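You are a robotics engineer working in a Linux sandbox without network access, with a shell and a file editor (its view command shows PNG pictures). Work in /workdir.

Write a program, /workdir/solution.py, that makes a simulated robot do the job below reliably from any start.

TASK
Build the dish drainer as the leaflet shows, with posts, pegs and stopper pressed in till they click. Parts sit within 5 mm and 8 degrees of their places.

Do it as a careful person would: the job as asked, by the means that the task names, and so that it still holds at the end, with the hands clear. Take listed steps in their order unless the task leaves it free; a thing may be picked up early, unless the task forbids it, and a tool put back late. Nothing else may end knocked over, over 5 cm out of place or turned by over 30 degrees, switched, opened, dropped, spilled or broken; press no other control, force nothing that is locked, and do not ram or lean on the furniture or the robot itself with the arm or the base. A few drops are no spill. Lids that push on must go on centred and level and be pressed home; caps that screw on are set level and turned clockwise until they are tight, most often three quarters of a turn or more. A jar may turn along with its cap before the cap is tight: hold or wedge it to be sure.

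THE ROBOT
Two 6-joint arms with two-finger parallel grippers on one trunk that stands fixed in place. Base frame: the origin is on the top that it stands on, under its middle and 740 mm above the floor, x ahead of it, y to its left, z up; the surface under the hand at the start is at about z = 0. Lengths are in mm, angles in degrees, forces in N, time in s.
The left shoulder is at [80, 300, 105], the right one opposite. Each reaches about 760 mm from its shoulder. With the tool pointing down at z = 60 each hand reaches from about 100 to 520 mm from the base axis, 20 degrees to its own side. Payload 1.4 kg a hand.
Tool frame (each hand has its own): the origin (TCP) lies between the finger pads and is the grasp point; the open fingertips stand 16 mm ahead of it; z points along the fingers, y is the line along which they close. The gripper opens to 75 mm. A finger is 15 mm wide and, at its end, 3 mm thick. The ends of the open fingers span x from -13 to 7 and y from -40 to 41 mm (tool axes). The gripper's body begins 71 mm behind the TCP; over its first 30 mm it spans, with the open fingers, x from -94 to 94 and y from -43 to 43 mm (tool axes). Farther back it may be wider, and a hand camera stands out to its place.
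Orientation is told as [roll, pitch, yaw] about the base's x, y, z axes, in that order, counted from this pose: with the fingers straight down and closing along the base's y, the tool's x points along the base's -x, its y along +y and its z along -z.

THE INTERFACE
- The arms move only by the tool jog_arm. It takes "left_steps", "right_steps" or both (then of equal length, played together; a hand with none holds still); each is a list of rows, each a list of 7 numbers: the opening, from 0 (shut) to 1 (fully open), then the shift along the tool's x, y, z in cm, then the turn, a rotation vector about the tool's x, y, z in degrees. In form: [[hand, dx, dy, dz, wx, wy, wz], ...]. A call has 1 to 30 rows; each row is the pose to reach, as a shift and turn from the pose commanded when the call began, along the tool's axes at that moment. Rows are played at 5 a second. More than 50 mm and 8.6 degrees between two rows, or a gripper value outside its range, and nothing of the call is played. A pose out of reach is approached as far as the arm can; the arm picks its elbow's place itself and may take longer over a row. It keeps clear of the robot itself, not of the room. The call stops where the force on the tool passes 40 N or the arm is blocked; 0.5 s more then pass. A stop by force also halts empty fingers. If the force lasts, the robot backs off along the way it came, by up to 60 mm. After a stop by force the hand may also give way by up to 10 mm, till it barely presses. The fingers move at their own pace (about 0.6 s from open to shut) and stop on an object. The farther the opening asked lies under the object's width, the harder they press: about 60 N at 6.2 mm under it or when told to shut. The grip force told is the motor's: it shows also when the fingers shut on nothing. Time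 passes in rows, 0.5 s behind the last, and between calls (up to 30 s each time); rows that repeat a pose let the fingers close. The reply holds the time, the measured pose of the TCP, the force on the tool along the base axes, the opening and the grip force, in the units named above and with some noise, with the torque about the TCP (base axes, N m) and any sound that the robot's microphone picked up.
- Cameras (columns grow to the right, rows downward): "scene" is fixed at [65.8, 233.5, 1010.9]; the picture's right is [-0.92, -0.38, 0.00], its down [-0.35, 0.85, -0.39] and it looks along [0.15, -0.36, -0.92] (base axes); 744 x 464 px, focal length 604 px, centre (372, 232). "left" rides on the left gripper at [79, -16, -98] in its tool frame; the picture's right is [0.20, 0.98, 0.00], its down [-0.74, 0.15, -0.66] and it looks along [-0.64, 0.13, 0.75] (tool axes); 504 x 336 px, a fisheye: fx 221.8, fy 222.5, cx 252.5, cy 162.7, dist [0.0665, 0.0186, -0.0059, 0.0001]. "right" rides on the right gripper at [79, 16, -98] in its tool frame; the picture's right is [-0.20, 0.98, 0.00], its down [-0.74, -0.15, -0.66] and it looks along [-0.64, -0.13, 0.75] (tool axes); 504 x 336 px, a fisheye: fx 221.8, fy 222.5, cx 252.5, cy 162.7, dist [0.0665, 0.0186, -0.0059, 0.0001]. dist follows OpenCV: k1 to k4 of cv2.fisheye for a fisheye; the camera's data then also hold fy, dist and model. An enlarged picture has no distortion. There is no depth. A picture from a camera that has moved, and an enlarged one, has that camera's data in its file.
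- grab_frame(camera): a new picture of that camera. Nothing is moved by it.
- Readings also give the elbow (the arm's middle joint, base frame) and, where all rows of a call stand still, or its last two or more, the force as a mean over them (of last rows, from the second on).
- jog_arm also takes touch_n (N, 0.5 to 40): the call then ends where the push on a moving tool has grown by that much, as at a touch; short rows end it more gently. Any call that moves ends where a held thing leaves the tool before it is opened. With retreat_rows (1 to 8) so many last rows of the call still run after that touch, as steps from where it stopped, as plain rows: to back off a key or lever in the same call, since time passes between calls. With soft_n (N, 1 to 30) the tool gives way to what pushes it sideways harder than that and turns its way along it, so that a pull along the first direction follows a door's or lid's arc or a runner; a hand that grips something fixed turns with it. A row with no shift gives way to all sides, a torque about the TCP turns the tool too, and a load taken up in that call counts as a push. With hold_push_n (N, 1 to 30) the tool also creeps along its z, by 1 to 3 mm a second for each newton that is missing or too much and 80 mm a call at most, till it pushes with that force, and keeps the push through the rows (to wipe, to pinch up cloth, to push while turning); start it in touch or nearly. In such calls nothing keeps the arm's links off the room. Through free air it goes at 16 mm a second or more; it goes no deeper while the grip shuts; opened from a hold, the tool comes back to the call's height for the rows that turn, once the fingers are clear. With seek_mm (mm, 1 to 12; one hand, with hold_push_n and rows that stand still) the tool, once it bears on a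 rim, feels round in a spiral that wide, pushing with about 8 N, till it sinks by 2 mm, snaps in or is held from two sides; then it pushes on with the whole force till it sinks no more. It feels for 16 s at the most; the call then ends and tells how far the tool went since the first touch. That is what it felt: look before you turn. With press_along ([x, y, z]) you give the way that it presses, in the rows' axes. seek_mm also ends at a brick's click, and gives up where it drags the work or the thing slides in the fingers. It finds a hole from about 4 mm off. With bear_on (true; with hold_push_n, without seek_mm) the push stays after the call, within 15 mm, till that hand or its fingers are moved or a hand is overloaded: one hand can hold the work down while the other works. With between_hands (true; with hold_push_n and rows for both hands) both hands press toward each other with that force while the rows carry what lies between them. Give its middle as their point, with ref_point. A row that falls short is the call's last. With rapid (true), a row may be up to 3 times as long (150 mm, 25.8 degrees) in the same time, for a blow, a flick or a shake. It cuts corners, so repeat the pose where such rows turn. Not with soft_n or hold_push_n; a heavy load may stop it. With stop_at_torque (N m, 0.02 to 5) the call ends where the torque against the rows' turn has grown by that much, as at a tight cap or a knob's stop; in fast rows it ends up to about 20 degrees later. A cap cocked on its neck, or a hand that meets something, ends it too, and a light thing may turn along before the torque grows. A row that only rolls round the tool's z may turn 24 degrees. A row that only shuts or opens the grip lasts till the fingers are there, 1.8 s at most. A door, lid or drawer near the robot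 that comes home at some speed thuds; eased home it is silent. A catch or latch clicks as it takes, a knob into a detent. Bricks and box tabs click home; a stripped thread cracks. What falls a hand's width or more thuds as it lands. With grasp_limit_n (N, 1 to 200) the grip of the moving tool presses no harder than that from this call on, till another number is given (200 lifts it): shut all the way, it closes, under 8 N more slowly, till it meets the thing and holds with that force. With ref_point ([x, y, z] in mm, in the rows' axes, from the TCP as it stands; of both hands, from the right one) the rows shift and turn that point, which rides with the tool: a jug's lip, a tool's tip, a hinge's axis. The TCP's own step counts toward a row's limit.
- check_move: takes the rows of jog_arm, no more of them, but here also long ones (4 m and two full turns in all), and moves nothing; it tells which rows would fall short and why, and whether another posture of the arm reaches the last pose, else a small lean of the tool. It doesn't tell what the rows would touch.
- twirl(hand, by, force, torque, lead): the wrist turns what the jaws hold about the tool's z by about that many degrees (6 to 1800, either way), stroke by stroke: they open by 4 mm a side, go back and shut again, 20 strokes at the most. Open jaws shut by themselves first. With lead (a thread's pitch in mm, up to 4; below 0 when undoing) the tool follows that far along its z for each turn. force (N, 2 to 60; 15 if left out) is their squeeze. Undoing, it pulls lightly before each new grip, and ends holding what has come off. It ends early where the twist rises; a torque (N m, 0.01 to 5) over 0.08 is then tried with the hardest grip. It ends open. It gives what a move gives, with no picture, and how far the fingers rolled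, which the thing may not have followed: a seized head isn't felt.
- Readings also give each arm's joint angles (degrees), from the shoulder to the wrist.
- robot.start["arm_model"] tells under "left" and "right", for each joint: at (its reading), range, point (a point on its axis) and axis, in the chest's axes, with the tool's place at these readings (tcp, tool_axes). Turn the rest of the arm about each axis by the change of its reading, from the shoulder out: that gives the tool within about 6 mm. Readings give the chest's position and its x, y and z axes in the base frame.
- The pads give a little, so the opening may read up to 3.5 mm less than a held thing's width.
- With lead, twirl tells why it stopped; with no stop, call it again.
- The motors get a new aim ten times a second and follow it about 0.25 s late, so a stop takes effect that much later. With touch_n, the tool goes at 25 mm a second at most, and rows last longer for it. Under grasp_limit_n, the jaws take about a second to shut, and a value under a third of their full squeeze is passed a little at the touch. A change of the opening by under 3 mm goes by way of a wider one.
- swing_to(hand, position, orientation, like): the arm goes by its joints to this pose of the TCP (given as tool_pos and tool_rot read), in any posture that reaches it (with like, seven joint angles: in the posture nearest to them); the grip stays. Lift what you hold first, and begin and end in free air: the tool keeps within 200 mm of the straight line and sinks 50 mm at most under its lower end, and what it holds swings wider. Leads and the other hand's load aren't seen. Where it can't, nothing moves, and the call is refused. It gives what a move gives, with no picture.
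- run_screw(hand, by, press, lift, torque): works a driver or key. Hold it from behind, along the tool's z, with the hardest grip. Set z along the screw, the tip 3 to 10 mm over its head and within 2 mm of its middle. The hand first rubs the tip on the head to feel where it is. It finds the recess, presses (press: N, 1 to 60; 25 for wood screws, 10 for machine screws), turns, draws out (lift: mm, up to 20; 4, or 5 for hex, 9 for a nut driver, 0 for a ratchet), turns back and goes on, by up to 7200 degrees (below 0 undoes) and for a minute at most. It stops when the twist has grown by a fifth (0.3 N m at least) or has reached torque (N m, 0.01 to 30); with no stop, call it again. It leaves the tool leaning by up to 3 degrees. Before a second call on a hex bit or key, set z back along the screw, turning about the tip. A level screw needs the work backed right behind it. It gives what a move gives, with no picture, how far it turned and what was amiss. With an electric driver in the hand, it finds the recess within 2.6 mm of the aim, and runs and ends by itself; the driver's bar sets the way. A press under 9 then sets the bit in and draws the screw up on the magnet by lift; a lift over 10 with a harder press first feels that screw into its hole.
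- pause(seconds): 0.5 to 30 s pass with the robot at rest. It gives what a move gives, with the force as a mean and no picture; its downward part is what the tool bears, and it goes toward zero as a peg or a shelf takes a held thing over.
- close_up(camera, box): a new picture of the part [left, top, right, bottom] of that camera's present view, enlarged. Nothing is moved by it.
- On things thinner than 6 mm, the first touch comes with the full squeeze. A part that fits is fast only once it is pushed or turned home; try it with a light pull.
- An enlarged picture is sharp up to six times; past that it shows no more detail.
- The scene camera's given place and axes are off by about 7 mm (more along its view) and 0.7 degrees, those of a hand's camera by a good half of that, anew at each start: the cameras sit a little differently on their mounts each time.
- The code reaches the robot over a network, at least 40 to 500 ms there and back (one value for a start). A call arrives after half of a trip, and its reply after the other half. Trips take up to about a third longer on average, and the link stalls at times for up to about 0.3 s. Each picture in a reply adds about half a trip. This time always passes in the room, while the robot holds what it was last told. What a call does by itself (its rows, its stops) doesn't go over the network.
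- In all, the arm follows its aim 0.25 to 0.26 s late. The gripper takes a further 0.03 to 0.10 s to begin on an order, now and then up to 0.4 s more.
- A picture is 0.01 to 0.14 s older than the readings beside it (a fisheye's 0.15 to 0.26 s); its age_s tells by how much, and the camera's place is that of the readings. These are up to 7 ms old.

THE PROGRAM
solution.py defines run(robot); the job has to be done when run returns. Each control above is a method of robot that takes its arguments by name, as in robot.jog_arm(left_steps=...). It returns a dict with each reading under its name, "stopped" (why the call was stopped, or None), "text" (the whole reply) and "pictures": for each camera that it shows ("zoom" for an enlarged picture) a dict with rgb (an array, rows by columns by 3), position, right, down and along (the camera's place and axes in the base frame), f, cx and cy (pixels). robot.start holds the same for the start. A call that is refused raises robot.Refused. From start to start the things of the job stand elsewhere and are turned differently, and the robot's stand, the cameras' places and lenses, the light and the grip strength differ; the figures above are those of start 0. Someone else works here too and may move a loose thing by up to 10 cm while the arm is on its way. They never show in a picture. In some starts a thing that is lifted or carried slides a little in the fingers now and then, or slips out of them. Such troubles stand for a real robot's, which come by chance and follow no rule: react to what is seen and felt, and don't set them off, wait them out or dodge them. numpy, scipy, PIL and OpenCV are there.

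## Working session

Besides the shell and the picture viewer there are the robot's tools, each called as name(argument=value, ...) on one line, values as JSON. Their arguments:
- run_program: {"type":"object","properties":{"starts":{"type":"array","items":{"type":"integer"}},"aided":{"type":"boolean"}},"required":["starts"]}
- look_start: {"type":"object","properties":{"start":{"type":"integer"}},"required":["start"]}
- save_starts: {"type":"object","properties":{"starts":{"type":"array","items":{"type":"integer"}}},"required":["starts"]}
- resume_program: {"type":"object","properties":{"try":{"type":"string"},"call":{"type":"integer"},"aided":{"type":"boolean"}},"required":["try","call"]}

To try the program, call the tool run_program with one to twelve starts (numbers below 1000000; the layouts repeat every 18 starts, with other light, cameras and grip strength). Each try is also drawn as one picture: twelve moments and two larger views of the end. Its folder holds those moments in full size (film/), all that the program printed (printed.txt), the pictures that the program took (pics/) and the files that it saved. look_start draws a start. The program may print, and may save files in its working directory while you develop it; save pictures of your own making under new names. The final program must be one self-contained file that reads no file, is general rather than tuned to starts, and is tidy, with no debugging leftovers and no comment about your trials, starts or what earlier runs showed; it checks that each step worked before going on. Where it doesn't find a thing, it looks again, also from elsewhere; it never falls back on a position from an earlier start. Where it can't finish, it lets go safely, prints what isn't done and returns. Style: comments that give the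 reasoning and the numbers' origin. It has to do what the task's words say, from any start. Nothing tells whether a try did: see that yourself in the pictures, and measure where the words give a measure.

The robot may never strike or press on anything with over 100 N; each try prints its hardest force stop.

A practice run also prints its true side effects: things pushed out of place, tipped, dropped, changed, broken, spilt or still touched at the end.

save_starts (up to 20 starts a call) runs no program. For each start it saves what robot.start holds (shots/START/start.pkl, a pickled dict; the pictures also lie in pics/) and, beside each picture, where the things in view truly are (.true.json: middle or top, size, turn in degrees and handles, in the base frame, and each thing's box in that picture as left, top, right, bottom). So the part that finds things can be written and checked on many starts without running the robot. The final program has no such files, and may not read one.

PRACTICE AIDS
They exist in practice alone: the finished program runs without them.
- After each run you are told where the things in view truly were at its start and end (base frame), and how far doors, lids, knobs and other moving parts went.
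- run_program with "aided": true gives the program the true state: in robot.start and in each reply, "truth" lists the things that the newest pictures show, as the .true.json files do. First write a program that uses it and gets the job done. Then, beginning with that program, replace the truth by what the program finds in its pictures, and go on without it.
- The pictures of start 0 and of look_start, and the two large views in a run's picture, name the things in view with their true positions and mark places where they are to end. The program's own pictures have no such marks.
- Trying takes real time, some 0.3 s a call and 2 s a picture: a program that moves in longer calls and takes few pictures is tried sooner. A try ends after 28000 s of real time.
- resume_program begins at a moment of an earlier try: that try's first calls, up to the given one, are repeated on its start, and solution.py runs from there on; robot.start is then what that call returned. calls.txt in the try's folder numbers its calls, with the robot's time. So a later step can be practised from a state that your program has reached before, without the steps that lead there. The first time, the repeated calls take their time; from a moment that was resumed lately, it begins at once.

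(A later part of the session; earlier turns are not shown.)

```bash
cd /workdir; cat src/a_base.py src/h_hand.py src/j_job.py
```

```text
import copy
import math
from functools import cache, cached_property

import numpy as np
import cv2
from scipy.linalg import block_diag
from scipy.spatial.distance import cdist
from scipy.spatial.transform import Rotation

# ---------------------------------------------------------------- rigid motions


def rot(vec):
    """Rotation matrix of a rotation vector in radians."""
    return cv2.Rodrigues(np.asarray(vec, float).reshape(3, 1))[0]


def rotvec(R):
    v = 0.5 * np.array([R[2, 1] - R[1, 2], R[0, 2] - R[2, 0], R[1, 0] - R[0, 1]])
    sine, cosine = math.sqrt(v @ v), 0.5 * (R[0, 0] + R[1, 1] + R[2, 2] - 1)
    if cosine < -0.9:  # near half a turn, v loses the axis
        return Rotation.from_matrix(R[:3, :3]).as_rotvec()
    return v * math.atan2(sine, cosine) / max(sine, 1e-15)


def pose(p=(0, 0, 0), R=None):
    T = np.eye(4)
    T[:3, 3] = p
    if R is not None:
        T[:3, :3] = R
    return T


def inv(T):
    return pose(-T[:3, :3].T @ T[:3, 3], T[:3, :3].T)


def apply(T, pts):
    return np.asarray(pts, float) @ T[:3, :3].T + T[:3, 3]


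def rz(deg):
    return rot([0, 0, math.radians(deg)])


def ry(deg):
    return rot([0, math.radians(deg), 0])


def rx(deg):
    return rot([math.radians(deg), 0, 0])


def flat(x, y, yaw=0.0, z=0.0):
    """Pose of an upright thing."""
    return pose([x, y, z], rz(yaw))


def yaw_of(T):
    return math.degrees(math.atan2(T[1, 0], T[0, 0]))


def wrap(deg, period=360.0):
    return (deg + period / 2) % period - period / 2


def unit(v):
    v = np.asarray(v, float)
    return v / np.maximum(np.linalg.norm(v, axis=-1, keepdims=True), 1e-9)


def gap(A, B):
    """Distance (mm) and angle (degrees) between two poses."""
    return (float(np.linalg.norm(A[:3, 3] - B[:3, 3])),
            math.degrees(np.linalg.norm(rotvec(A[:3, :3].T @ B[:3, :3]))))


def blend(A, B, s):
    R = A[:3, :3] @ rot(s * rotvec(A[:3, :3].T @ B[:3, :3]))
    return pose(A[:3, 3] + s * (B[:3, 3] - A[:3, 3]), R)


def raised(T, dz):
    return pose([0, 0, dz]) @ T


DOWN = np.diag([-1.0, 1.0, -1.0])  # the tool's axes at roll = pitch = yaw = 0


def read_pose(reply, hand):
    R = Rotation.from_euler('xyz', reply[hand + '_tool_rot'], degrees=True).as_matrix()
    return pose(reply[hand + '_tool_pos'], R @ DOWN)


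def tool_pose(p, yaw, lean=0.0):
    """Tool at p with its back towards heading `yaw`; `lean` swings the fingers that way."""
    return pose(p, rz(yaw) @ ry(-lean) @ DOWN)


# ---------------------------------------------------------------- moving a hand

class Trouble(Exception):
    """A step didn't work; the text says why."""


class Hand:
    """Drives one arm to true poses, making up for its errors and for the friction in its joints."""

    RUN_UP = np.radians([0.5, 0.35, 0.5, 0.8, 0.9, 1.2])  # more than each joint's friction and play

    def __init__(self, robot, world, name):
        self.robot, self.world, self.name, self.arm = robot, world, name, world.arms[name]
        self.command = self.arm.read   # rows count from the commanded pose, so it is kept track of
        self.grip, self.grasp = 75.0, None
        # A joint comes to rest short of its command by bias + way * band; both are learnt on the way.
        self.way, self.bias = np.zeros(6), np.zeros(6)
        self.band = np.radians([0.12, 0.2, 0.25, 0.4, 0.38, 0.6])
        self.reply, self.clicks = robot.start, 0

    def call(self, control, **args):
        try:
            self.reply = getattr(self.robot, control)(**args)
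        except self.robot.Refused as why:
            raise Trouble(str(why)) from why
        self.world.absorb(self.reply)
        self.clicks += 'snap' in self.reply['text'] or 'click' in self.reply['text']
        return self.reply

    def force(self):
        return np.array(self.reply[self.name + '_ft_force'])

    def play(self, poses, **options):
        """Plays commanded poses as rows; returns why the robot stopped, or None."""
        for k in range(0, len(poses), 30):
            steps = [inv(self.command) @ T for T in poses[k:k + 30]]
            rows = [[self.grip / 75, *(D[:3, 3] / 10), *np.degrees(rotvec(D))] for D in steps]
            reply = self.call('jog_arm', **{self.name + '_steps': np.array(rows).tolist()}, **options)
            stopped = reply['stopped'] or ('out of reach' if 'out of reach' in reply['text'] else None)
            self.command = poses[k + len(steps) - 1]
            if stopped and not options:
                log('  STOP', brief(reply['text']))  # dbg
                self.anchor()
            self.check_load()
            if stopped:
                return stopped
        return None

    def check_load(self):
        """Shut fingers that have lost their part close all the way."""
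        part = self.arm.held
        if part and self.grip == 0 and self.arm.opening < self.grasp.width / 4:
            self.arm.held = None
            part.lose()
            raise Trouble('the %s slipped out of the fingers' % part.kind)

    def anchor(self):
        """After a push or a stop the commanded pose is unknown; a swing on the spot sets it anew."""
        T = self.arm.read
        try:
            self.call('swing_to', hand=self.name, position=T[:3, 3].tolist(),
                      orientation=Rotation.from_matrix(T[:3, :3] @ DOWN).as_euler('xyz', degrees=True).tolist(),
                      like=list(self.reply[self.name + '_joint angles']))
        except Trouble:  # refused; after a stop the command is the reading anyway
            log('  swing refused')  # dbg
            pass
        self.command = T

    def follow(self, path, rest=4):
        """Goes through true postures, one a row, and comes to rest at the last."""
        arm, poses, goals = self.arm, [], []
        last, moved = arm.true_angles(), np.zeros(6, bool)
        for q in path:
            going = np.abs(q - last) > math.radians(0.03)
            self.way, last, moved = np.where(going, np.sign(q - last), self.way), np.where(going, q, last), moved | going
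            goals.append(arm.reading_for(q, self.way))
            aim = goals[-1] + self.bias + self.way * self.band
            T = links(arm.base, aim)[6]
            before = poses[-1] if poses else self.command
            shift, turn = gap(before, T)
            n = int(max(shift / 45, turn / 8)) + 1  # a row may be 50 mm and 8.6 degrees
            poses += [blend(before, T, (k + 1) / n) for k in range(n)]
        if len(goals) > 2:
            arm.pass_through(goals[len(goals) // 2])
            arm.pass_through(goals[-1] - self.way * math.radians(0.3) * moved)
        stopped = self.play(poses + poses[-1:] * rest)
        if stopped:
            raise Trouble(stopped)
        lag = goals[-1] - arm.q
        if rest >= 4: log('   lag', np.degrees(lag), self.way * moved, 'band', np.degrees(self.band), 'bias', np.degrees(self.bias), self.force())  # dbg
        if rest >= 4 and np.abs(lag).max() > math.radians(2.5):  # friction makes for 1 degree at the most
            raise Trouble('something holds the %s arm back' % self.name)
        if rest >= 4 and np.linalg.norm(self.force()) < 5:  # in touch, the lag tells nothing about friction
            surprise = np.clip(lag, -0.01, 0.01) * moved
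            self.bias += 0.35 * surprise
            self.band = np.clip(self.band + 0.2 * self.way * surprise, 0.0005, 0.025)

    def straight(self, A, B, step):
        """True postures along the straight line from A to B, both included."""
        shift, turn = gap(A, B)
        n = int(max(shift, 3 * turn) / step) + 1
        path = angles(self.arm.base, np.array([blend(A, B, k / n) for k in range(n + 1)]))
        if leeway(self.arm.reading_for(path[1:])).min() < -3:
            raise Trouble('out of reach')
        return path

    def line(self, T, step=10.0, rest=4):
        self.follow(self.straight(self.arm.pose(), T, step)[1:], rest)

    def approach(self, A, B, step=8.0):
        """Goes to A and on to B. Friction holds a joint short of its aim, so each gets a run-up from a known side."""
        path = self.straight(A, B, min(step, 0.6 * gap(A, B)[0]))
        travel = path[-1] - path[0]
        way = np.where(travel < -0.25 * self.RUN_UP, -1, 1)
        path[:2] -= np.outer([1, 0.5], way * np.maximum(self.RUN_UP - way * travel, 0))
        self.follow([*self.straight(self.arm.pose(), A, 12)[1:-1], path[0], *path])

    def rise(self, height):
        q, more = self.arm.true_angles(), height - self.arm.pose()[2, 3]
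        if more > 0:
            self.follow(np.linspace(q, lifted(self.arm.base, q, more), int(more / 15) + 2)[1:], rest=0)

    def withdraw(self):
        """Gets up and away from wherever a step has failed."""
        arm = self.arm
        self.anchor()
        try:
            if self.grip == 0 and not arm.held:
                self.fingers(min(arm.opening + 10, 75))
            if arm.held or arm.pose()[2, 3] < 140:
                self.line(raised(arm.pose(), 35) if arm.held else arm.pose() @ pose((0, 0, -35)), rest=0)
        except Trouble:  # the part is gone, or the arm is at a limit; the shoulder can still lift it
            pass
        self.rise(230 if arm.held else 190)

    def travel(self, goal, rest=4):
        """Moves to the true posture `goal` round all that is in the way, more slowly where it is tight."""
        arm = self.arm
        legs = Room(self.world, arm).route(arm.true_angles(), goal, max(self.grip, arm.opening), arm.load())
        if legs is None:
            raise Trouble('no free way for the %s arm' % self.name)
        path = []
        for q, gaps in legs:
            T = links(arm.base, q)[6]
            pace = np.clip(0.9 * np.array([gaps[max(k - 6, 0):k + 8].min() for k in range(len(q))]), 10, 36)
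            rows = [max(d / v, a / 7, 60 * np.abs(b).max() / 8)
                    for (d, a), v, b in zip(map(gap, T, T[1:]), pace, np.diff(q, axis=0))]
            clock = np.r_[0, np.cumsum(rows)]
            ticks = np.linspace(0, clock[-1], int(clock[-1]) + 2)[1:]
            path += list(np.stack([np.interp(ticks, clock, q[:, j]) for j in range(6)], 1))
            path += path[-1:] * (2 if gaps[-1] < FAR else 0)  # the arm trails its command and would cut the corner
        self.follow(path, rest)

    def downward(self, give=0.0):
        """The true way down, in the axes of the rows; `give` slants it by that share of the wrist's lean."""
        arm = self.arm
        lever = links(arm.base, arm.true_angles())[3][:3, 3] - arm.pose()[:3, 3]
        step = 12 * unit(lever * [give, give, -1] if give else [0, 0, -1])
        lower = arm.reading_for(angles(arm.base, pose(step) @ arm.pose()), arm.way)
        return unit(self.command[:3, :3].T @ (links(arm.base, lower)[6] - arm.read)[:3, 3])

    def sink(self, depth):
        """Goes straight down and leaves the sideways aim alone, so that no joint has to turn back."""
        down = self.downward()
        poses = [self.command @ pose(d * down) for d in np.linspace(0, depth, int(abs(depth) / 4) + 2)[1:]]
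        stopped = self.play(poses + poses[-1:] * 3)
        if stopped:
            raise Trouble(stopped)

    def push(self, force, rows, **options):
        """Presses down with that force. Under a hard push a leaning wrist yields outward, which would drag the tray."""
        along = self.downward(0.5 if force > 15 else 0.0)
        self.play([self.command] * rows, hold_push_n=force, press_along=along.tolist(), **options)

    def fingers(self, opening):
        self.grip = opening
        self.play([self.command] * 2)

    def let_go(self):
        self.arm.held = None
        self.fingers(self.grasp.opening)


# ---------------------------------------------------------------- setting a part in

class Insertion:
    """Brings the part that a hand holds over its seat, aims by eye, and lowers it."""

    def __init__(self, job, hand, seat):
        self.job, self.hand, self.seat = job, hand, seat
        self.arm, self.part, self.tray = hand.arm, hand.arm.held, job.world.tray
        self.kind, self.depth = self.part.kind, DEPTH[self.part.kind]
        self.helper = None  # the other hand, once its camera watches too

    def at(self, height):
        """The tool's pose with the part that high above its seat."""
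        return raised(self.tray.pose() @ self.seat, height) @ inv(self.part.relative())

    def misses(self):
        """Where each of the part's feet or holes is, seen from its place."""
        return apply(inv(self.tray.pose() @ self.seat) @ self.part.pose(), TIPS[self.kind]) - TIPS[self.kind]

    def height(self):
        return self.misses()[:, 2].max()

    def doubt(self):
        """By how many mm the sideways misses are unsure."""
        belief, tray, part = self.job.world.belief, self.tray, self.part
        _, J = belief.slope(lambda x: inv(tray.pose(x)) @ part.pose(x), np.union1d(tray.own, part.unknowns()), belief.x)
        return max(math.sqrt(np.trace(moved_to(J @ belief.P @ J.T, pose(-tip))[:2, :2])) for tip in TIPS[self.kind])

    def watched(self):
        """The points for a second camera: a part's foot, or a rail's ends, the one far from its own camera first."""
        tips = apply(self.part.pose(), TIPS[self.kind])
        if self.kind not in RAILS:
            return [tips.mean(0)]
        return sorted(tips, key=lambda tip: -np.linalg.norm(tip - self.arm.camera.pose()[:3, 3]))

    def hover(self):
        hand = self.hand
        hand.grasp = hand.grasp.moved(inv(self.part.relative()))
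        costs, turns = rate_putting(self.job.world, self.arm, self.part, self.seat, [hand.grasp], ease=3.0)
        log(' put cost', costs)  # dbg
        if not np.isfinite(costs[0]):
            raise Trouble('no room to set in the ' + self.kind)
        self.seat = self.seat @ turns[0]
        self.job.draw_near(hand, lambda: self.at(self.depth + HOVER), self.tray)

    def measure(self, shot, load=True, close=False):
        """Measures the tray and, with `load`, the held part."""
        job, tray = self.job, self.tray
        pins = [post for post in job.world.all('post') if post.home and self.kind in RAILS]
        own = shot.arm is self.arm
        fit = job.observe(shot, tray, None if close else STRAYED, pins, 0.4 if own else 0.5)
        if own and fit.denies():
            tray.lose()
            raise Trouble('the tray has been moved')
        if load:
            job.observe(shot, self.part, in_hand(SLID, self.part) if own else None, least=0.4 if own else 0.55)
        show(job, shot)  # dbg

    def measure_above(self):
        """A rail's ends stick out from under the hand, so the scene camera's close-ups can show them."""
        scene = self.job.look('scene')
        for point in self.watched():
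            if scene.shows(point + ring(14, 0, 8)).mean() > 0.6:
                self.measure(self.job.zoom(scene, point, 60), close=True)
        log(' above', np.round(self.misses(), 1).tolist(), round(self.doubt(), 2))  # dbg

    def measure_aside(self):
        """One camera is unsure along its line of sight; the other hand's looks across that line."""
< truncated lines 352-367 >
...."""
        for turn in range(4):
            self.hand.approach(self.at(self.depth + HOVER), self.at(self.depth + 4))
            log(' aim ', np.round(self.misses(), 1).tolist())  # dbg
            # So near the dark hole, the part's own outline is misleading.
            self.measure(self.job.look(self.hand.name), load=False)
            log(' tips', np.round(self.misses(), 1).tolist(), round(self.doubt(), 2))  # dbg
            if np.linalg.norm(self.misses()[:, :2], axis=1).max() < (0.6 + 0.1 * turn) * CATCH[self.kind]:
                break

    def press(self, feel):
        """Pushes a plug, a hoop or a cup in; tells whether it is home."""
        hand, clicks, plugged = self.hand, self.hand.clicks, self.kind in PLUGGED

        def home():
            return hand.clicks > clicks if plugged else self.height() < 4

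        def on_rim():
            return not home() and self.height() > 9

        hand.push(5, 11)  # lightly at first: a hard push on the rim bends the wrist aside and drags the tray
        log(' pushed', np.round(self.misses(), 1).tolist(), hand.force(), home())  # dbg
        if feel and on_rim() and self.kind != 'cup':  # a cup would twist in the fingers
            hand.push(8, 10, seek_mm=5)
            log(' sought', np.round(self.misses(), 1).tolist(), hand.force(), home())  # dbg
        for force in (20, 28, 30) if plugged else (8, 12):
            if not home() and not on_rim():
                hand.push(force, 5)
        return home()

    def thread(self):
        """Lowers a rail onto its two pins; tells whether both went in.

        An end that rests on its pin makes too little force to be felt, so the cameras check.
        """
        self.hand.sink(self.misses()[:, 2].mean() - (self.depth - 12))
        self.arm.set_slack([0.3, 0.3, 0.3, 1.2, 1.2, 1.0])
        self.measure(self.job.look(self.hand.name))
        self.measure_above()
        if self.helper:
            self.measure(self.job.look(self.helper.name))
        misses = self.misses()
        log(' half', np.round(misses, 1).tolist(), self.hand.force())  # dbg
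        self.arm.set_slack(Arm.SLACK)
        entered = misses[:, 2].max() < self.depth - 6 and np.abs(misses[:, :2]).max() < 5
        if entered and misses[:, 2].min() > EARLY[self.kind] + 1:
            self.hand.sink(misses[:, 2].min() - EARLY[self.kind])
        return entered

    def release(self):
        job, hand, part = self.job, self.hand, self.part
        back = hand.grasp.moved(inv(part.relative())).back
        hand.let_go()
        part.put(self.tray, self.seat, CLICKED if self.kind in PLUGGED else IN_HOLE[self.kind])
        part.home = True
        if self.kind not in RAILS:
            hand.anchor()
        hand.line(self.arm.pose() @ pose((0, 0, -back)), rest=0 if self.kind in PLUGGED else 4)
        self.tray.loosen(NUDGED)
        if self.kind not in PLUGGED:  # a click is proof enough
            shot = job.look(hand.name)
            job.observe(shot, self.tray, STRAYED, least=0.4)
            job.verify(shot, part)
            show(job, shot)  # dbg

    def run(self):
        hand, part = self.hand, self.part
        self.hover()
        for attempt in range(4):
            self.tray.loosen(NUDGED)
            part.loosen(in_hand(0.3 * GRIPPED, part))
            self.measure(self.job.look(hand.name))
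            log(' tips', np.round(self.misses(), 1).tolist(), round(self.doubt(), 2))  # dbg
            if self.kind in RAILS:
                self.measure_above()
            if attempt or self.doubt() > 0.6 * CATCH[self.kind]:
                self.measure_aside()
            shift, turn = gap(hand.grasp.G, inv(part.relative()))
            if shift > 8 or turn > 6:  # it has slid, so the hand needs another posture
                self.hover()
                self.measure(self.job.look(hand.name), load=False)
            self.aim()
            home = self.thread() if self.kind in RAILS else self.press(feel=attempt > 0)
            log(' in', np.round(self.misses(), 1).tolist(), hand.force(), home)  # dbg
            if home:
                return self.release()
            hand.anchor()
            hand.line(raised(self.arm.pose(), self.depth + HOVER - min(self.misses()[:, 2].min(), self.depth - 6)))
        raise Trouble('the %s does not go in' % self.kind)


# ---------------------------------------------------------------- the job

class Job(Lookout):
    def loaded(self):
        return next((hand for hand in self.hands.values() if hand.arm.held), None)

    def verify(self, shot, part):
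        if self.observe(shot, part, least=0.4).denies():
            part.lose()
            raise Trouble('the %s is not in its seat' % part.kind)

    def sight(self, hand, part):
        """Measures a part that stands in front of the hand, and what it stands in."""
        shot, board = self.look(hand.name), part.parent
        if isinstance(board, Arm):
            self.correct(shot)
            part.loosen(spread(2.5, 1.0))  # the two arms' errors don't cancel
            self.observe(shot, part, spread(7, 4))
            show(self, shot)  # dbg
            return
        if board:
            board.loosen(NUDGED)
            if self.observe_loose(shot, board, 0.4).denies():
                board.lose()
                raise Trouble('the %s has been moved' % board.kind)
            fit = self.observe(shot, part)
        else:
            self.correct(shot, but=part)
            part.loosen(level(NUDGED, part.pose()))
            fit = self.observe_loose(shot, part)
        self.review(shot, [part, board], 300)
        show(self, shot)  # dbg
        if not fit.shows():
            part.lose()
        if self.missing():
            raise Trouble('not where it was: ' + ', '.join(t.kind for t in self.missing()))

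    def take(self, plan):
        """Picks a part up, or takes it over from the other hand."""
        part, grasp, arm, back, at = plan.part, plan.grasp, plan.arm, plan.back, plan.at
        hand, giver, opening = self.hands[arm.name], self.loaded(), plan.opening(self.world)
        log('PLAN', part.kind, arm.name, round(plan.cost, 1), grasp.G[:3, 3], grasp.G[:3, 2], part.pose()[:3, 3], part.pose()[:3, 2], round(opening - grasp.width), 'HANDOVER' if giver else '')  # dbg
        if giver:
            self.go(giver, plan.giving)
            shot = self.look(giver.name)
            self.correct(shot)
            self.observe(shot, part, in_hand(SLID, part), least=0.4)
            show(self, shot)  # dbg
        hand.fingers(opening)
        self.draw_near(hand, lambda: at(back), part)
        for _ in range(3):
            self.sight(hand, part)
            log(' pre', twist(arm.pose(), at(back)) * [1, 1, 1, 57, 57, 57])  # dbg
            shift, turn = gap(arm.pose(), at(back))
            if shift < 7 and turn < 3:
                break
            hand.line(at(back))
        for turn in range(3):
            hand.approach(at(back - 2), at(), 3.5)  # slowly, since the joints trail their aims unequally
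            off = twist(arm.pose(), at())
            log(' at', off * [1, 1, 1, 57, 57, 57], hand.force())  # dbg
            if np.abs(off[:3] / [2.5 if part.kind in PLUGGED else 4.5, 1.8, 2.0]).max() < 1 + 0.3 * turn:
                break
        lift = lift_of(part)
        hand.fingers(0.0)
        off = twist(arm.pose(), at())
        log(' shut', arm.opening, off * [1, 1, 1, 57, 57, 57], hand.force())  # dbg
        if not max(grasp.width - 5, 0.6) < arm.opening < grasp.width + 3:  # the pads give by up to 3.5 mm
            hand.fingers(max(opening, min(arm.opening + 8, 75)))
            hand.line(at(back), rest=0)
            if not giver:
                part.lose()
            raise Trouble('the fingers missed the ' + part.kind)
        # The pads centre and square what they grip; only a hoop can swing round its tube.
        held = nudged(np.eye(4), off * [1, 0, 1, part.kind == 'hoop', 1, 0]) @ inv(grasp.G)
        part.put(arm, held, moved_to(GRIPPED + 0.15 * SLID * bool(giver or part.astray), inv(held)))
        arm.held, hand.grasp = part, grasp
        if giver:
            giver.let_go()
            giver.line(giver.arm.pose() @ pose((0, 0, -giver.grasp.back - 20)), rest=0)
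        else:
            hand.line(raised(arm.pose(), lift), rest=0)

    def choose(self, kind, seat, tried):
        """A plan for one of the parts of that kind: a stray one first, else the first of a row."""
        world = self.world
        parts = [p for p in world.all(kind) if p.known and not p.home]
        loose = [p for p in parts if p.parent in (None, world.tray)]
        if world.occupant(world.tray, seat):  # it has to come out and be pressed in properly
            parts = loose = [world.occupant(world.tray, seat)]
        rows = [([p], 0, 0.0) for p in parts if p not in loose]
        for group, handovers, ease in [(loose, 0, 0.0), (loose, 2, 0.0), *rows, (parts, 2, 0.0), (parts, 2, 3.0), (parts, 2, 7.0)]:
            plans = [plan_picking(world, p, seat, handovers, ease, tried) for p in group]
            if any(plans):
                plan = min(filter(None, plans), key=lambda option: option.cost)
                tried.append((plan.arm, plan.grasp))
                return plan
        raise Trouble('no way to take the ' + kind)

    def regrasp(self, seat, tried):
        """Stands the held part on the table or passes it from hand to hand, till it is held so that it can be set in."""
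        stood = False
        for _ in range(4):
            hand = self.loaded()
            arm, part = hand.arm, hand.arm.held
            held = hand.grasp.moved(inv(part.relative()))
            if np.isfinite(rate_putting(self.world, arm, part, seat, [held], ease=3.0)[0][0]):
                return
            if not stood and self.set_down(standing=True):
                stood, plan = True, self.choose(part.kind, seat, tried)
            else:
                plan = plan_handover(self.world, arm, held, seat)
            if plan is None:
                raise Trouble('no way to hand over the ' + part.kind)
            self.take(plan)

    def set_down(self, standing):
        """Leaves the held part on an empty piece of the table; tells whether there was a way to."""
        hand = self.loaded()
        arm, part = hand.arm, hand.arm.held
        if standing and part.kind not in STEADY or plan_unloading(self.world, arm, standing) is None:
            return False
        shot = self.look(hand.name)
        self.observe(shot, part, in_hand(SLID, part), least=0.4)
        T = plan_unloading(self.world, arm, standing)
        if T is None:
            return False
        log('SET DOWN', standing, T[:3, 3], T[:3, 2])  # dbg
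        self.go(hand, angles(arm.base, raised(T, 50)))
        self.correct(self.look(hand.name))
        hand.approach(raised(T, 25), T)
        there, back = part.pose(), hand.grasp.moved(inv(part.relative())).back
        hand.let_go()
        if standing:
            part.put(None, flat(*there[:2, 3], yaw_of(there)), 4 * NUDGED)
        else:
            part.lose()
        hand.line(arm.pose() @ pose((0, 0, -back)), rest=0)
        return True

    def unload(self):
        if self.loaded() and not (self.set_down(standing=True) or self.set_down(standing=False)):
            raise Trouble('no room to put down the ' + self.loaded().arm.held.kind)

    def mount(self, kind, seat):
        """Gets a part of that kind into that seat, and starts over from what it sees whenever a step fails."""
        tried, failures = [], 0  # failures counts those with the part in the hand
        for attempt in range(7):
            try:
                if attempt:
                    for hand in self.hands.values():
                        hand.withdraw()
                if failures >= 2:
                    self.unload()
                shot = self.look('scene')
                self.review(shot)
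                show(self, shot)  # dbg
                if self.missing():
                    for hand in self.hands.values():
                        hand.rise(190)
                    self.look_round(self.overview())
                if self.loaded() and self.loaded().arm.held.kind != kind:
                    self.unload()
                    continue
                if self.world.done(seat) or not self.world.tray.known:
                    return
                if not self.loaded():
                    self.take(self.choose(kind, seat, tried))
                self.regrasp(seat, tried)
                return Insertion(self, self.loaded(), seat).run()
            except Trouble as why:
                print('%s: %s' % (kind, why))
                log('TROUBLE', why); mark(self, 'trouble')  # dbg
                failures = failures + 1 if self.loaded() else 0

    def inspect(self):
        """Looks from above whether the parts that sit loosely are still in their seats."""
        world = self.world
        shot = self.view(apply(world.tray.pose(), (0, 0, 50)), 340.0)
        if shot and self.observe_loose(shot, world.tray).shows():
            for part in world.standing_in(world.tray):
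                if part.kind not in PLUGGED and self.observe(shot, part, least=0.4).denies():
                    part.lose()
            show(self, shot)  # dbg

    def open_seats(self):
        return [(kind, seat) for kind, seat in SEATS if not self.world.done(seat)]

    def build(self):
        """The leaflet's steps in their order; then once more for what the inspection finds amiss."""
        carriers = {'long rail': ['post'], 'short rail': ['post', 'long rail']}
        for _ in range(2):
            for thing in self.world.things:
                thing.given_up &= thing is self.world.leaflet
            for kind, seat in self.open_seats():
                if self.world.tray.given_up:
                    raise Trouble('there is no tray')
                if not any(other in carriers.get(kind, []) for other, _ in self.open_seats()):
                    self.mount(kind, seat)
                    mark(self, 'done %d %s' % ([s is seat or gap(s, seat)[0] < 1 for _, s in SEATS].index(True), kind))  # dbg
            if self.world.tray.known:
                self.inspect()
            if not self.open_seats():
                break

    def finish(self):
        """Leaves the hands empty, drawn in and well above the work."""
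        if self.loaded():
            self.loaded().withdraw()
            self.unload()
        for hand in self.hands.values():
            hand.rise(190)
        for hand in self.hands.values():
            self.park(hand, 10 * hand.arm.side)


def run(robot):
    job = Job(robot)
    for step in (job.survey, job.build, job.finish):
        try:
            step()
        except Trouble as why:
            print('Stopped:', why)
    undone = [kind for kind, _ in job.open_seats()]
    print('Not mounted: ' + ', '.join(undone) if undone else 'The dish drainer is built.')
```

```bash
cd /workdir; cat src/e_world.py src/d_arm.py
```

```text
# ---------------------------------------------------------------- what is known
# The joints' readings are off by degrees and the cameras by millimetres, while the holes leave
# about 2 mm. So one Kalman filter holds all unknowns (each arm's errors, the cameras' mounts,
# every thing's pose), and each picture corrects them together.

class Belief:
    def __init__(self):
        self.x, self.P = np.zeros(0), np.zeros((0, 0))

    def add(self, cov, mean=0.0):
        """New unknowns; returns their indices."""
        own = len(self.x) + np.arange(len(cov))
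        self.x, self.P = np.r_[self.x, mean + np.zeros(len(cov))], block_diag(self.P, cov)
        return own

    def fade(self, own, keep, cov):
        """Keeps a share of what is known about these unknowns and adds doubt."""
        self.x[own] *= keep
        self.P[own] *= np.reshape(keep, (-1, 1))
        self.P[:, own] *= keep
        self.P[np.ix_(own, own)] += cov

    def slope(self, model, used, x):
        """The pose that `model` gives for x, and how it moves with each of the unknowns used."""
        T, J = model(x), np.zeros((6, len(x)))
        for i in used:
            y = x.copy()
            y[i] += 1e-5
            J[:, i] = twist(T, model(y)) / 1e-5
        return T, J

    def update(self, model, used, fit):
        """Takes in a fit of the pose that `model` predicts; iterated, as first guesses are far off."""
        # Lens and shape models are good to about 0.15 mm and 0.05 degrees, however many edges match.
        thin = np.linalg.inv(np.eye(6) + fit.info @ spread(0.15, 0.05))
        info, pull, x = thin @ fit.info, thin @ fit.pull, self.x
        for _ in range(4):
            T, J = self.slope(model, used, x)
            gain = self.P @ J.T @ np.linalg.inv(np.eye(6) + info @ J @ self.P @ J.T)
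            last, x = x, self.x + gain @ (pull - info @ (twist(fit.T, T) + J @ (self.x - x)))
            if np.abs(J @ (x - last) * [1, 1, 1, 200, 200, 200]).max() < 1.0:
                break
        P = self.P - gain @ info @ J @ self.P
        self.x, self.P = x, (P + P.T) / 2


class Thing:
    """Sits at `local` in its parent's frame (the base frame without one), nudged by six unknowns."""

    def __init__(self, belief, kind, parent=None, local=None, cov=np.eye(6)):
        self.belief, self.kind = belief, kind
        self.own = belief.add(cov)
        self.parent, self.local = parent, local
        self.hint = 0.0, None  # while it is sought: how likely a place is, and the place
        self.last = None       # its pose when it was lost; from then on it may lie in any way
        self.leads, self.shots = [], []  # the poses in which it may lie, and the pictures that suggest them
        self.home = False      # it sits in its seat and needs nothing more
        self.given_up = False  # a whole search didn't find it

    def put(self, parent, local, cov):
        self.parent, self.local = parent, local
        self.belief.fade(self.own, 0.0, 0.0)
        self.loosen(cov)

    def loosen(self, cov):
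        """Adds doubt. A round part's spin can't be seen and doesn't matter, so it is held still."""
        free = np.r_[np.ones(5), self.kind not in PLUGGED]
        self.belief.fade(self.own, 1.0, cov * np.outer(free, free))

    def lose(self):
        self.last = self.pose()
        self.hint, self.leads, self.shots = (0.1, self.middle(self.last) * [1, 1, 0]), [], []
        self.parent, self.local, self.home = None, None, False

    def middle(self, T):
        return apply(T, np.vstack(self.shape.pieces)).mean(0)

    @property
    def shape(self):
        state = 'sunk ' if isinstance(self.parent, Thing) else ''
        if self.parent is None and self.known:
            state = 'laid ' if self.local[2, 2] > 0.7 else 'rolled ' if self.local[2, 1] > 0.7 else ''
        return SHAPES.get(state + self.kind, SHAPES[self.kind])

    @property
    def astray(self):
        return self.last is not None and self.kind in FALLEN

    @property
    def known(self):
        return self.local is not None and (not isinstance(self.parent, Thing) or self.parent.known)

    def relative(self, x=None):
        return nudged(self.local, (self.belief.x if x is None else x)[self.own])

    def pose(self, x=None):
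        return self.relative(x) if self.parent is None else self.parent.pose(x) @ self.relative(x)

    def unknowns(self):
        return self.own if self.parent is None else np.r_[self.own, self.parent.unknowns()]


def level(cov, T):
    """A covariance meant for an upright thing, for one that lies as T."""
    return moved_to(cov, pose(R=T[:3, :3].T))


class Arm:
    """An arm's readings and its errors. True angles = read angles + offset + sag + play + slack."""

    # Degrees, as hand pictures of the tray show them. Sag is per 100 mm of the hand's lever; play
    # counts against the last motion; slack is what is left over and changes with every move.
    OFFSET = [1.0, 1.0, 1.2, 2.0, 2.0, 2.0]
    SAG, SAG_DOUBT = [0, 0.05, 0.05, 0.8, 0.9, 0.2], [0.01, 0.15, 0.25, 0.4, 0.4, 0.3]
    PLAY, PLAY_DOUBT = [-0.13, 0, 0, -0.03, -0.08, -0.05], [0.06, 0.03, 0.03, 0.05, 0.05, 0.04]
    SLACK = [0.08, 0.04, 0.04, 0.07, 0.07, 0.09]

    def __init__(self, belief, name, start):
        self.belief, self.name, self.base = belief, name, BASES[name]
        self.side = np.sign(self.base[1])
        doubts = np.radians(self.OFFSET + self.SAG_DOUBT + self.PLAY_DOUBT + self.SLACK)
        self.own = belief.add(np.diag(doubts ** 2), np.radians([0] * 6 + self.SAG + self.PLAY + [0] * 6))
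        self.way = np.zeros(6)  # -1 to 1: on which side each joint's play is taken up
        self.read = read_pose(start, name)
        self.q = angles(self.base, self.read)
        self.lever = self.levers(self.q)
        self.opening = start[name + '_grip_width']
        mount = inv(self.read) @ View.placed(start['pictures'][name])
        self.camera = Thing(belief, 'camera', self, mount, spread(3.0, 0.4))
        self.held = None

    def levers(self, q):
        frames = links(self.base, q)
        weight_at = frames[6][..., :3, 3] - 120 * frames[6][..., :3, 2]
        return np.stack([np.cross(F[..., :3, axis], weight_at - F[..., :3, 3])[..., 2]
                         for F, (_, axis) in zip(frames, CHAIN)], -1) / -100

    def error(self, lever, way, x=None):
        offset, sag, play, slack = (self.belief.x if x is None else x)[self.own].reshape(4, 6)
        return offset + sag * lever + play * way + slack

    def true_angles(self, x=None):
        return self.q + self.error(self.lever, self.way, x)

    def reading_for(self, q, way=0.0):
        """What the joints read when they truly stand at q."""
        return q - self.error(self.levers(q - self.belief.x[self.own[:6]]), way)

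    def pose(self, x=None):
        return links(self.base, self.true_angles(x))[6]

    def unknowns(self):
        return self.own

    def pass_through(self, q):
        travel = np.degrees(np.abs(q - self.q))
        self.way = np.clip(self.way + np.degrees(q - self.q) / 0.15, -1, 1)
        keep = np.exp(-travel / 3)
        self.belief.fade(self.own[18:], keep, np.diag(np.radians(self.SLACK) ** 2 * (1 - keep ** 2)))
        # The offsets themselves differ a little from posture to posture.
        self.belief.fade(self.own[:6], 1.0, np.diag(np.radians(0.06) ** 2 * travel / 60))
        self.q = q

    def set_slack(self, degrees):
        """Starts the slack anew: wide while a touch may bend the arm, narrow afterwards."""
        self.belief.fade(self.own[18:], 0.0, np.diag(np.radians(degrees) ** 2))

    def absorb(self, read):
        self.read = read
        self.pass_through(angles(self.base, read))
        self.lever = self.levers(self.q)

    def balls(self, q, opening):
        """The hand's balls and the links' balls at true angles q."""
        frames = links(self.base, q)
        hand = carried(frames[6], np.vstack([finger_balls(opening), palm_balls(opening, self.side)]))
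        return hand, np.concatenate([carried(frames[k], b) for k, b in LINK_BALLS.items()], -2)

    def load(self):
        """The held part's balls in the tool's frame."""
        return carried(self.held.relative(), part_balls(self.held.kind)) if self.held else np.zeros((0, 4))

    def bulk(self, q, loaded=True):
        """The whole arm as a few big balls."""
        frames, half = links(self.base, q), self.opening / 2
        hand = [palm_balls(self.opening, self.side), [(-3, 0, 0, half + 16), (-15, 0, -32, half + 28)]]
        return np.concatenate([carried(frames[6], np.vstack(hand + [self.load()] * loaded))]
                              + [carried(frames[k], b) for k, b in LINK_BALLS.items()], -2)


class Shot:
    """A picture, its camera, and where the robot itself is in the way. Good until that camera moves."""

    def __init__(self, world, name, pic, whole=None):
        self.name, self.pic, self.view = name, pic, View(pic, whole and whole.view.gain)
        self.arm = world.arms.get(name)
        self.camera = self.arm.camera if self.arm else world.scene
        self.aim = inv(whole.view.given) @ self.view.given if whole else np.eye(4)
        mask = np.zeros((self.view.h, self.view.w), np.uint8)
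        back = inv(self.pose())
        for arm in world.arms.values():
            hand, limbs = arm.balls(arm.true_angles(), arm.opening)
            if arm is self.arm:
                fingers = Shape('black', finger_pieces(arm.opening) + [block(48, 75, -100, -62, at=(-42, 0))])
                for _, _, uv in silhouettes(self.view, fingers, back @ arm.pose()):
                    cv2.fillPoly(mask, [uv], 1, shift=4)
                    cv2.polylines(mask, [uv], True, 1, int(self.view.f[0] / 60), shift=4)
            balls = carried(back, limbs[:6] if arm is self.arm else np.vstack([hand, limbs]))
            balls = balls[balls[:, 2] > balls[:, 3]]
            far = balls[:, 2] if self.view.dist is None else np.linalg.norm(balls[:, :3], axis=1)
            radii = self.view.f[0] * (balls[:, 3] + 4) / far
            for uv, r in zip(np.clip(self.view.project(balls[:, :3]), -4000, 4000), radii):
                cv2.circle(mask, (int(uv[0]), int(uv[1])), int(r + 1), 1, -1)
        self.blocked = mask > 0

    def fill_from(self, earlier):
        """Fills in what the arms hide now from an earlier picture of the same fixed camera."""
        now, then = (np.minimum(cv2.distanceTransform((~s.blocked).astype(np.uint8), cv2.DIST_L2, 3), 30)
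                     for s in (self, earlier))
        both = (now >= 30) & (then >= 30)
        old = earlier.view.rgb * self.view.rgb[both].mean(0) / earlier.view.rgb[both].mean(0)
        share = cv2.blur((then > now).astype(np.float32), (5, 5))[..., None]
        rgb = np.clip(share * old + (1 - share) * self.view.rgb, 0, 255).astype(np.uint8)
        self.view, self.blocked = View({**self.pic, 'rgb': rgb}), self.blocked & earlier.blocked
        return self

    def frozen(self):
        """A copy that stays good after the camera has moved."""
        kept = copy.copy(self)
        kept.camera = Thing(Belief(), 'camera', None, self.camera.pose())
        return kept

    def pose(self, x=None):
        return self.camera.pose(x) @ self.aim

    def pixels(self, points):
        return self.view.project(apply(inv(self.pose()), points))

    def shows(self, points):
        """Which points lie in the picture, with no arm in front."""
        uv = self.pixels(points)
        ahead = apply(inv(self.pose()), points)[..., 2] > 10
        px = np.clip(uv, 0, [self.view.w - 1, self.view.h - 1]).astype(int)
        return ahead & self.view.inside(uv) & ~self.blocked[px[..., 1], px[..., 0]]

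    def on_level(self, uv, z):
        """Where the rays through these pixels meet the height z."""
        C = self.pose()
        d = self.view.rays(uv) @ C[:3, :3].T
        return C[:3, 3] + d * ((z - C[2, 3]) / np.minimum(d[..., 2:], -0.05))


KIT = {'tray': 1, 'leaflet': 1, 'holder': 1, 'rack': 1, 'long rail': 2, 'short rail': 2, 'cup': 2, 'stopper': 1,
       'hoop': 6, 'post': 4, 'peg': 2}


class World:
    def __init__(self, start):
        self.belief = Belief()
        self.arms = {name: Arm(self.belief, name, start) for name in BASES}
        self.scene = Thing(self.belief, 'camera', None, View.placed(start['pictures']['scene']), spread((6, 6, 9), 0.7))
        self.things = [Thing(self.belief, kind) for kind, count in KIT.items() for _ in range(count)]
        self.tray, self.leaflet, self.holder, self.rack = self.things[:4]
        for part, place in zip(self.all('post') + self.all('peg'), HOLDER_PLACES[1:]):
            part.put(self.holder, place, IN_HOLE[part.kind])
        for part, place in zip(self.all('hoop'), RACK_PLACES):
            part.put(self.rack, place, IN_HOLE[part.kind])
        # The jars and the wall are kept as rays of the scene camera, so that they follow its corrections.
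        self.jar_rays, self.wall_rays = [], []

    def rays_to(self, points):
        return list(apply(inv(self.scene.pose()), np.reshape(points, (-1, 3))))

    def on_rays(self, rays, z):
        C = self.scene.pose()
        return [C[:3, 3] + d * (z - C[2, 3]) / d[2] for d in np.reshape(rays, (-1, 3)) @ C[:3, :3].T]

    @property
    def jars(self):
        return self.on_rays(self.jar_rays, JAR_LID)

    @property
    def wall(self):
        """Two points on the foot of the wall that bounds the table on the right, if it was seen."""
        return self.on_rays(self.wall_rays, 0.0)

    def right_edge(self):
        return np.mean(self.wall, 0)[1] if self.wall else -740.0

    def all(self, kind):
        return [t for t in self.things if t.kind == kind]

    def known(self):
        return [t for t in self.things if t.known]

    def loose(self):
        """The things that stand on the table by themselves, or are to be sought there."""
        return [t for t in self.things if t.parent is None]

    def standing_in(self, thing):
        return [t for t in self.things if t.parent is thing]

    def other(self, arm):
        return next(a for a in self.arms.values() if a is not arm)

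    def free_places(self, part):
        """The places in the tray, the rack or the holder that fit this part and are empty."""
        places = [(self.tray, seat) for kind, seat in SEATS if kind == part.kind]
        places += [(self.rack, seat) for seat in RACK_PLACES if part.kind == 'hoop']
        places += [(self.holder, seat) for seat in HOLDER_PLACES if part.kind in PLUGGED]
        return [(board, seat) for board, seat in places if board.known and self.occupant(board, seat) is None]

    def occupant(self, board, seat):
        return next((t for t in self.standing_in(board) if gap(t.local, seat)[0] < 1), None)

    def done(self, seat):
        part = self.occupant(self.tray, seat)
        return part is not None and part.home

    def left_edge(self):
        """Where the neighbouring kit begins."""
        return min([jar[1] for jar in self.jars] + [570]) + 30

    def absorb(self, reply):
        for name, arm in self.arms.items():
            arm.absorb(read_pose(reply, name))
            arm.opening = reply[name + '_grip_width']

    def doubt(self, arm, q, thing):
        """By how many mm the thing's place would be unsure, seen from the hand in posture q."""
        lever = arm.levers(q)
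        reading = q - arm.error(lever, 0.0)
        _, J = self.belief.slope(lambda x: inv(links(arm.base, reading + arm.error(lever, 0.0, x))[6]) @ thing.pose(x),
                                 np.union1d(arm.own, thing.unknowns()), self.belief.x)
        return math.sqrt(np.trace(J[:3] @ self.belief.P @ J[:3].T))

    def hiding(self, shot, T, size, but=()):
        """Silhouettes of the things that may hide or border something of that size at camera-frame pose T."""
        back, layers = inv(shot.pose()), []
        for other in self.known():
            S = back @ other.pose()
            apart = math.acos(min(float(unit(S[:3, 3]) @ unit(T[:3, 3])), 1.0))
            reach = size / np.linalg.norm(T[:3, 3]) + extent(other.shape) / np.linalg.norm(S[:3, 3])
            if other not in but and other.kind != 'leaflet' and apart < reach:
                layers.append((other.shape.colour, silhouettes(shot.view, other.shape, S)))
        return layers

    def match(self, shot, thing, extra=0.0, along=(), cov=None):
        """Fits a thing, and the things `along` with it, near where it is believed to be."""
        prior = inv(shot.pose()) @ thing.pose()
        body = Body(thing.shape, *[(t.shape, inv(thing.pose()) @ t.pose()) for t in along])
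        others = self.hiding(shot, prior, extent(thing.shape), [thing, *along])
        if cov is None:
            _, J = self.belief.slope(*self.model(shot, thing), self.belief.x)
            cov = J @ self.belief.P @ J.T + spread(0.2, 0.1) + extra
        return locate(shot.view, body, prior, cov, others, shot.blocked)

    @staticmethod
    def model(shot, thing):
        return (lambda x: inv(shot.pose(x)) @ thing.pose(x)), np.union1d(shot.camera.unknowns(), thing.unknowns())

    def accept(self, shot, thing, fit):
        self.belief.update(*self.model(shot, thing), fit)

    def calibrate(self, shot):
        """The fingers' outline tells how the camera sits on the hand."""
        arm = shot.arm
        prior, J = self.belief.slope(*self.model(shot, arm), self.belief.x)
        below = np.zeros_like(shot.blocked)
        below[int(0.68 * shot.view.h):] = True  # there the fingers merge with the gripper's body
        fit = locate(shot.view, Body(Shape('black', finger_pieces(arm.opening))), prior,
                     J @ self.belief.P @ J.T, (), below)
        if fit.share > 0.5:
            self.accept(shot, arm, fit)
        return fit


def extent(shape):
    return max(float(np.linalg.norm(piece, axis=1).max()) for piece in shape.pieces)


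# ---------------------------------------------------------------- the arms' build
# Lengths and limits follow from robot.start["arm_model"]. The six angles (base, shoulder, elbow,
# wrist pitch, wrist roll, spin) are counted from the pose in which all links point straight up.

BASES = {'left': np.array([60.0, 300, 0]), 'right': np.array([60.0, -300, 0])}
SHOULDER_AT, UPPER, FORE, WRIST = (20.0, 0.0, 105.0), 264.0, 252.3, 73.7
TOOL_AT = np.array([44.0, 0.0, 166.3])
CHAIN = [((0, 0, 0), 2), (SHOULDER_AT, 1), ((0, 0, UPPER), 1), ((0, 0, FORE), 1), ((0, 0, WRIST), 0), ((0, 0, 0), 2)]
JOINT_LOW = np.radians([-148, -88, 12, -74, -88, -118])   # the elbow stays short of straight
JOINT_HIGH = np.radians([148, 118, 161, 101.8, 88, 118])


def links(base, q):
    """Frames of the six joints and of the tool, for one set of angles or a stack of them."""
    T, frames = pose(base), []
    for k, (step, axis) in enumerate(CHAIN):
        turn = np.tile(pose(step), q.shape[:-1] + (1, 1))
        i, j = (axis + 1) % 3, (axis + 2) % 3
        turn[..., i, i] = turn[..., j, j] = np.cos(q[..., k])
        turn[..., j, i] = np.sin(q[..., k])
        turn[..., i, j] = -turn[..., j, i]
        T = T @ turn
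        frames.append(T)
    return frames + [T @ pose(TOOL_AT)]


def angles(base, T):
    """The angles that put the tool at T (or a stack of poses). Out of reach, the elbow's is 0."""
    R = T[..., :3, :3]
    W = T[..., :3, 3] - R @ TOOL_AT - base
    heading = np.arctan2(W[..., 1], W[..., 0])
    c, s = np.cos(heading)[..., None], np.sin(heading)[..., None]
    ahead, side = c * R[..., 0, :] + s * R[..., 1, :], c * R[..., 1, :] - s * R[..., 0, :]
    pitch = np.arctan2(ahead[..., 2], R[..., 2, 2]) % (2 * np.pi)
    r = np.hypot(W[..., 0], W[..., 1]) - WRIST * np.sin(pitch) - SHOULDER_AT[0]
    z = W[..., 2] - WRIST * np.cos(pitch) - SHOULDER_AT[2]
    elbow = np.arccos(np.clip((r * r + z * z - UPPER ** 2 - FORE ** 2) / (2 * UPPER * FORE), -1, 1))
    shoulder = np.arctan2(r, z) - np.arctan2(FORE * np.sin(elbow), UPPER + FORE * np.cos(elbow))
    return np.stack([heading, shoulder, elbow, pitch - shoulder - elbow,
                     -np.arcsin(np.clip(side[..., 2], -1, 1)), np.arctan2(side[..., 0], side[..., 1])], -1)


def leeway(q):
    """Degrees to the nearest joint limit."""
    return np.degrees(np.minimum(q - JOINT_LOW, JOINT_HIGH - q).min(-1))


def lifted(base, q, height):
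    """The posture with the hand that much higher by the shoulder alone, which works from anywhere."""
    return q - np.eye(6)[1] * height / np.linalg.norm((links(base, q)[6][:3, 3] - base)[:2])


def finger_balls(opening):
    """The fingers as balls (x, y, z, radius) in the tool's frame; they slant back and thicken upward."""
    balls = []
    for z in (14, 9, 3, -4, -12, -21, -32, -44, -57):
        back, front, thick = (np.interp(z, (-58, -12, 16), v) for v in ((-59, -29, -5), (6, 10, 6), (29, 8, 3.5)))
        r = thick / 2
        for x in np.linspace(back + r, front - r, max(int((front - back) / max(1.3 * thick, 5)), 2) + 1):
            balls += [(x, side * (opening / 2 + r), z, r) for side in (1, -1)]
    return np.array(balls)


def palm_balls(opening, side):
    """The gripper's body with its slides, the stick and the camera, and the motor behind them."""
    wide = max(43.0, opening / 2 + 42) - 14
    return np.array([(x, y, -86, 18) for x in (-76, -44, -10) for y in np.linspace(-wide, wide, 5)]
                    + [(x, -side * 16, -108, 15) for x in (10, 35, 60)] + [(84, -side * 16, -102, 24)]
                    + [(-44, 0, z, 38) for z in (-118, -155)])


# Balls along the links, each in the frame of the joint that carries it.
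LINK_BALLS = {1: [(0, 0, z, 42) for z in (40, 85, 130, 175, 220)],
              2: [(0, 0, 0, 52), (-45, 0, 45, 50)] + [(-50 + 10 * k, 0, 95 + 38 * k, 40) for k in range(4)],
              3: [(0, 0, 0, 44), (-45, 0, 25, 35), (-40, 0, 74, 38), (-72, 0, 74, 34)]}


def carried(T, balls):
    """Balls given in the frame T, or in each of a stack of frames."""
    balls = np.asarray(balls, float)
    centres = balls[:, :3] @ np.swapaxes(T[..., :3, :3], -1, -2) + T[..., None, :3, 3]
    return np.concatenate([centres, np.broadcast_to(balls[:, 3:], centres.shape[:-1] + (1,))], -1)


def part_balls(kind):
    balls = []
    for T, half, r in SOLIDS[kind]:
        axes = [np.linspace(-h, h, int(2 * h / max(2 * r, 20)) + 2) if h > 0 else [0] for h in half]
        balls += [(*p, r) for p in apply(T, np.stack(np.meshgrid(*axes), -1).reshape(-1, 3))]
    return np.array(balls)


# The arms' feet with their plates, and the mast between them.
FEET = {name: [slab(b + [0, 0, 3], (36, 100, 3)), slab(b + [0, 0, 35], (40, 40, 35), 10),
               rod(b + [0, 0, 70], b + [0, 0, 100], 52)] for name, b in BASES.items()}
MAST = [rod((0, 0, 0), (0, 0, 30), 52), rod((0, 0, 60), (0, 0, 90), 36), rod((0, 0, 90), (-155, 0, 550), 24),
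        slab((-130, 0, 650), (80, 80, 80), 40)]
```

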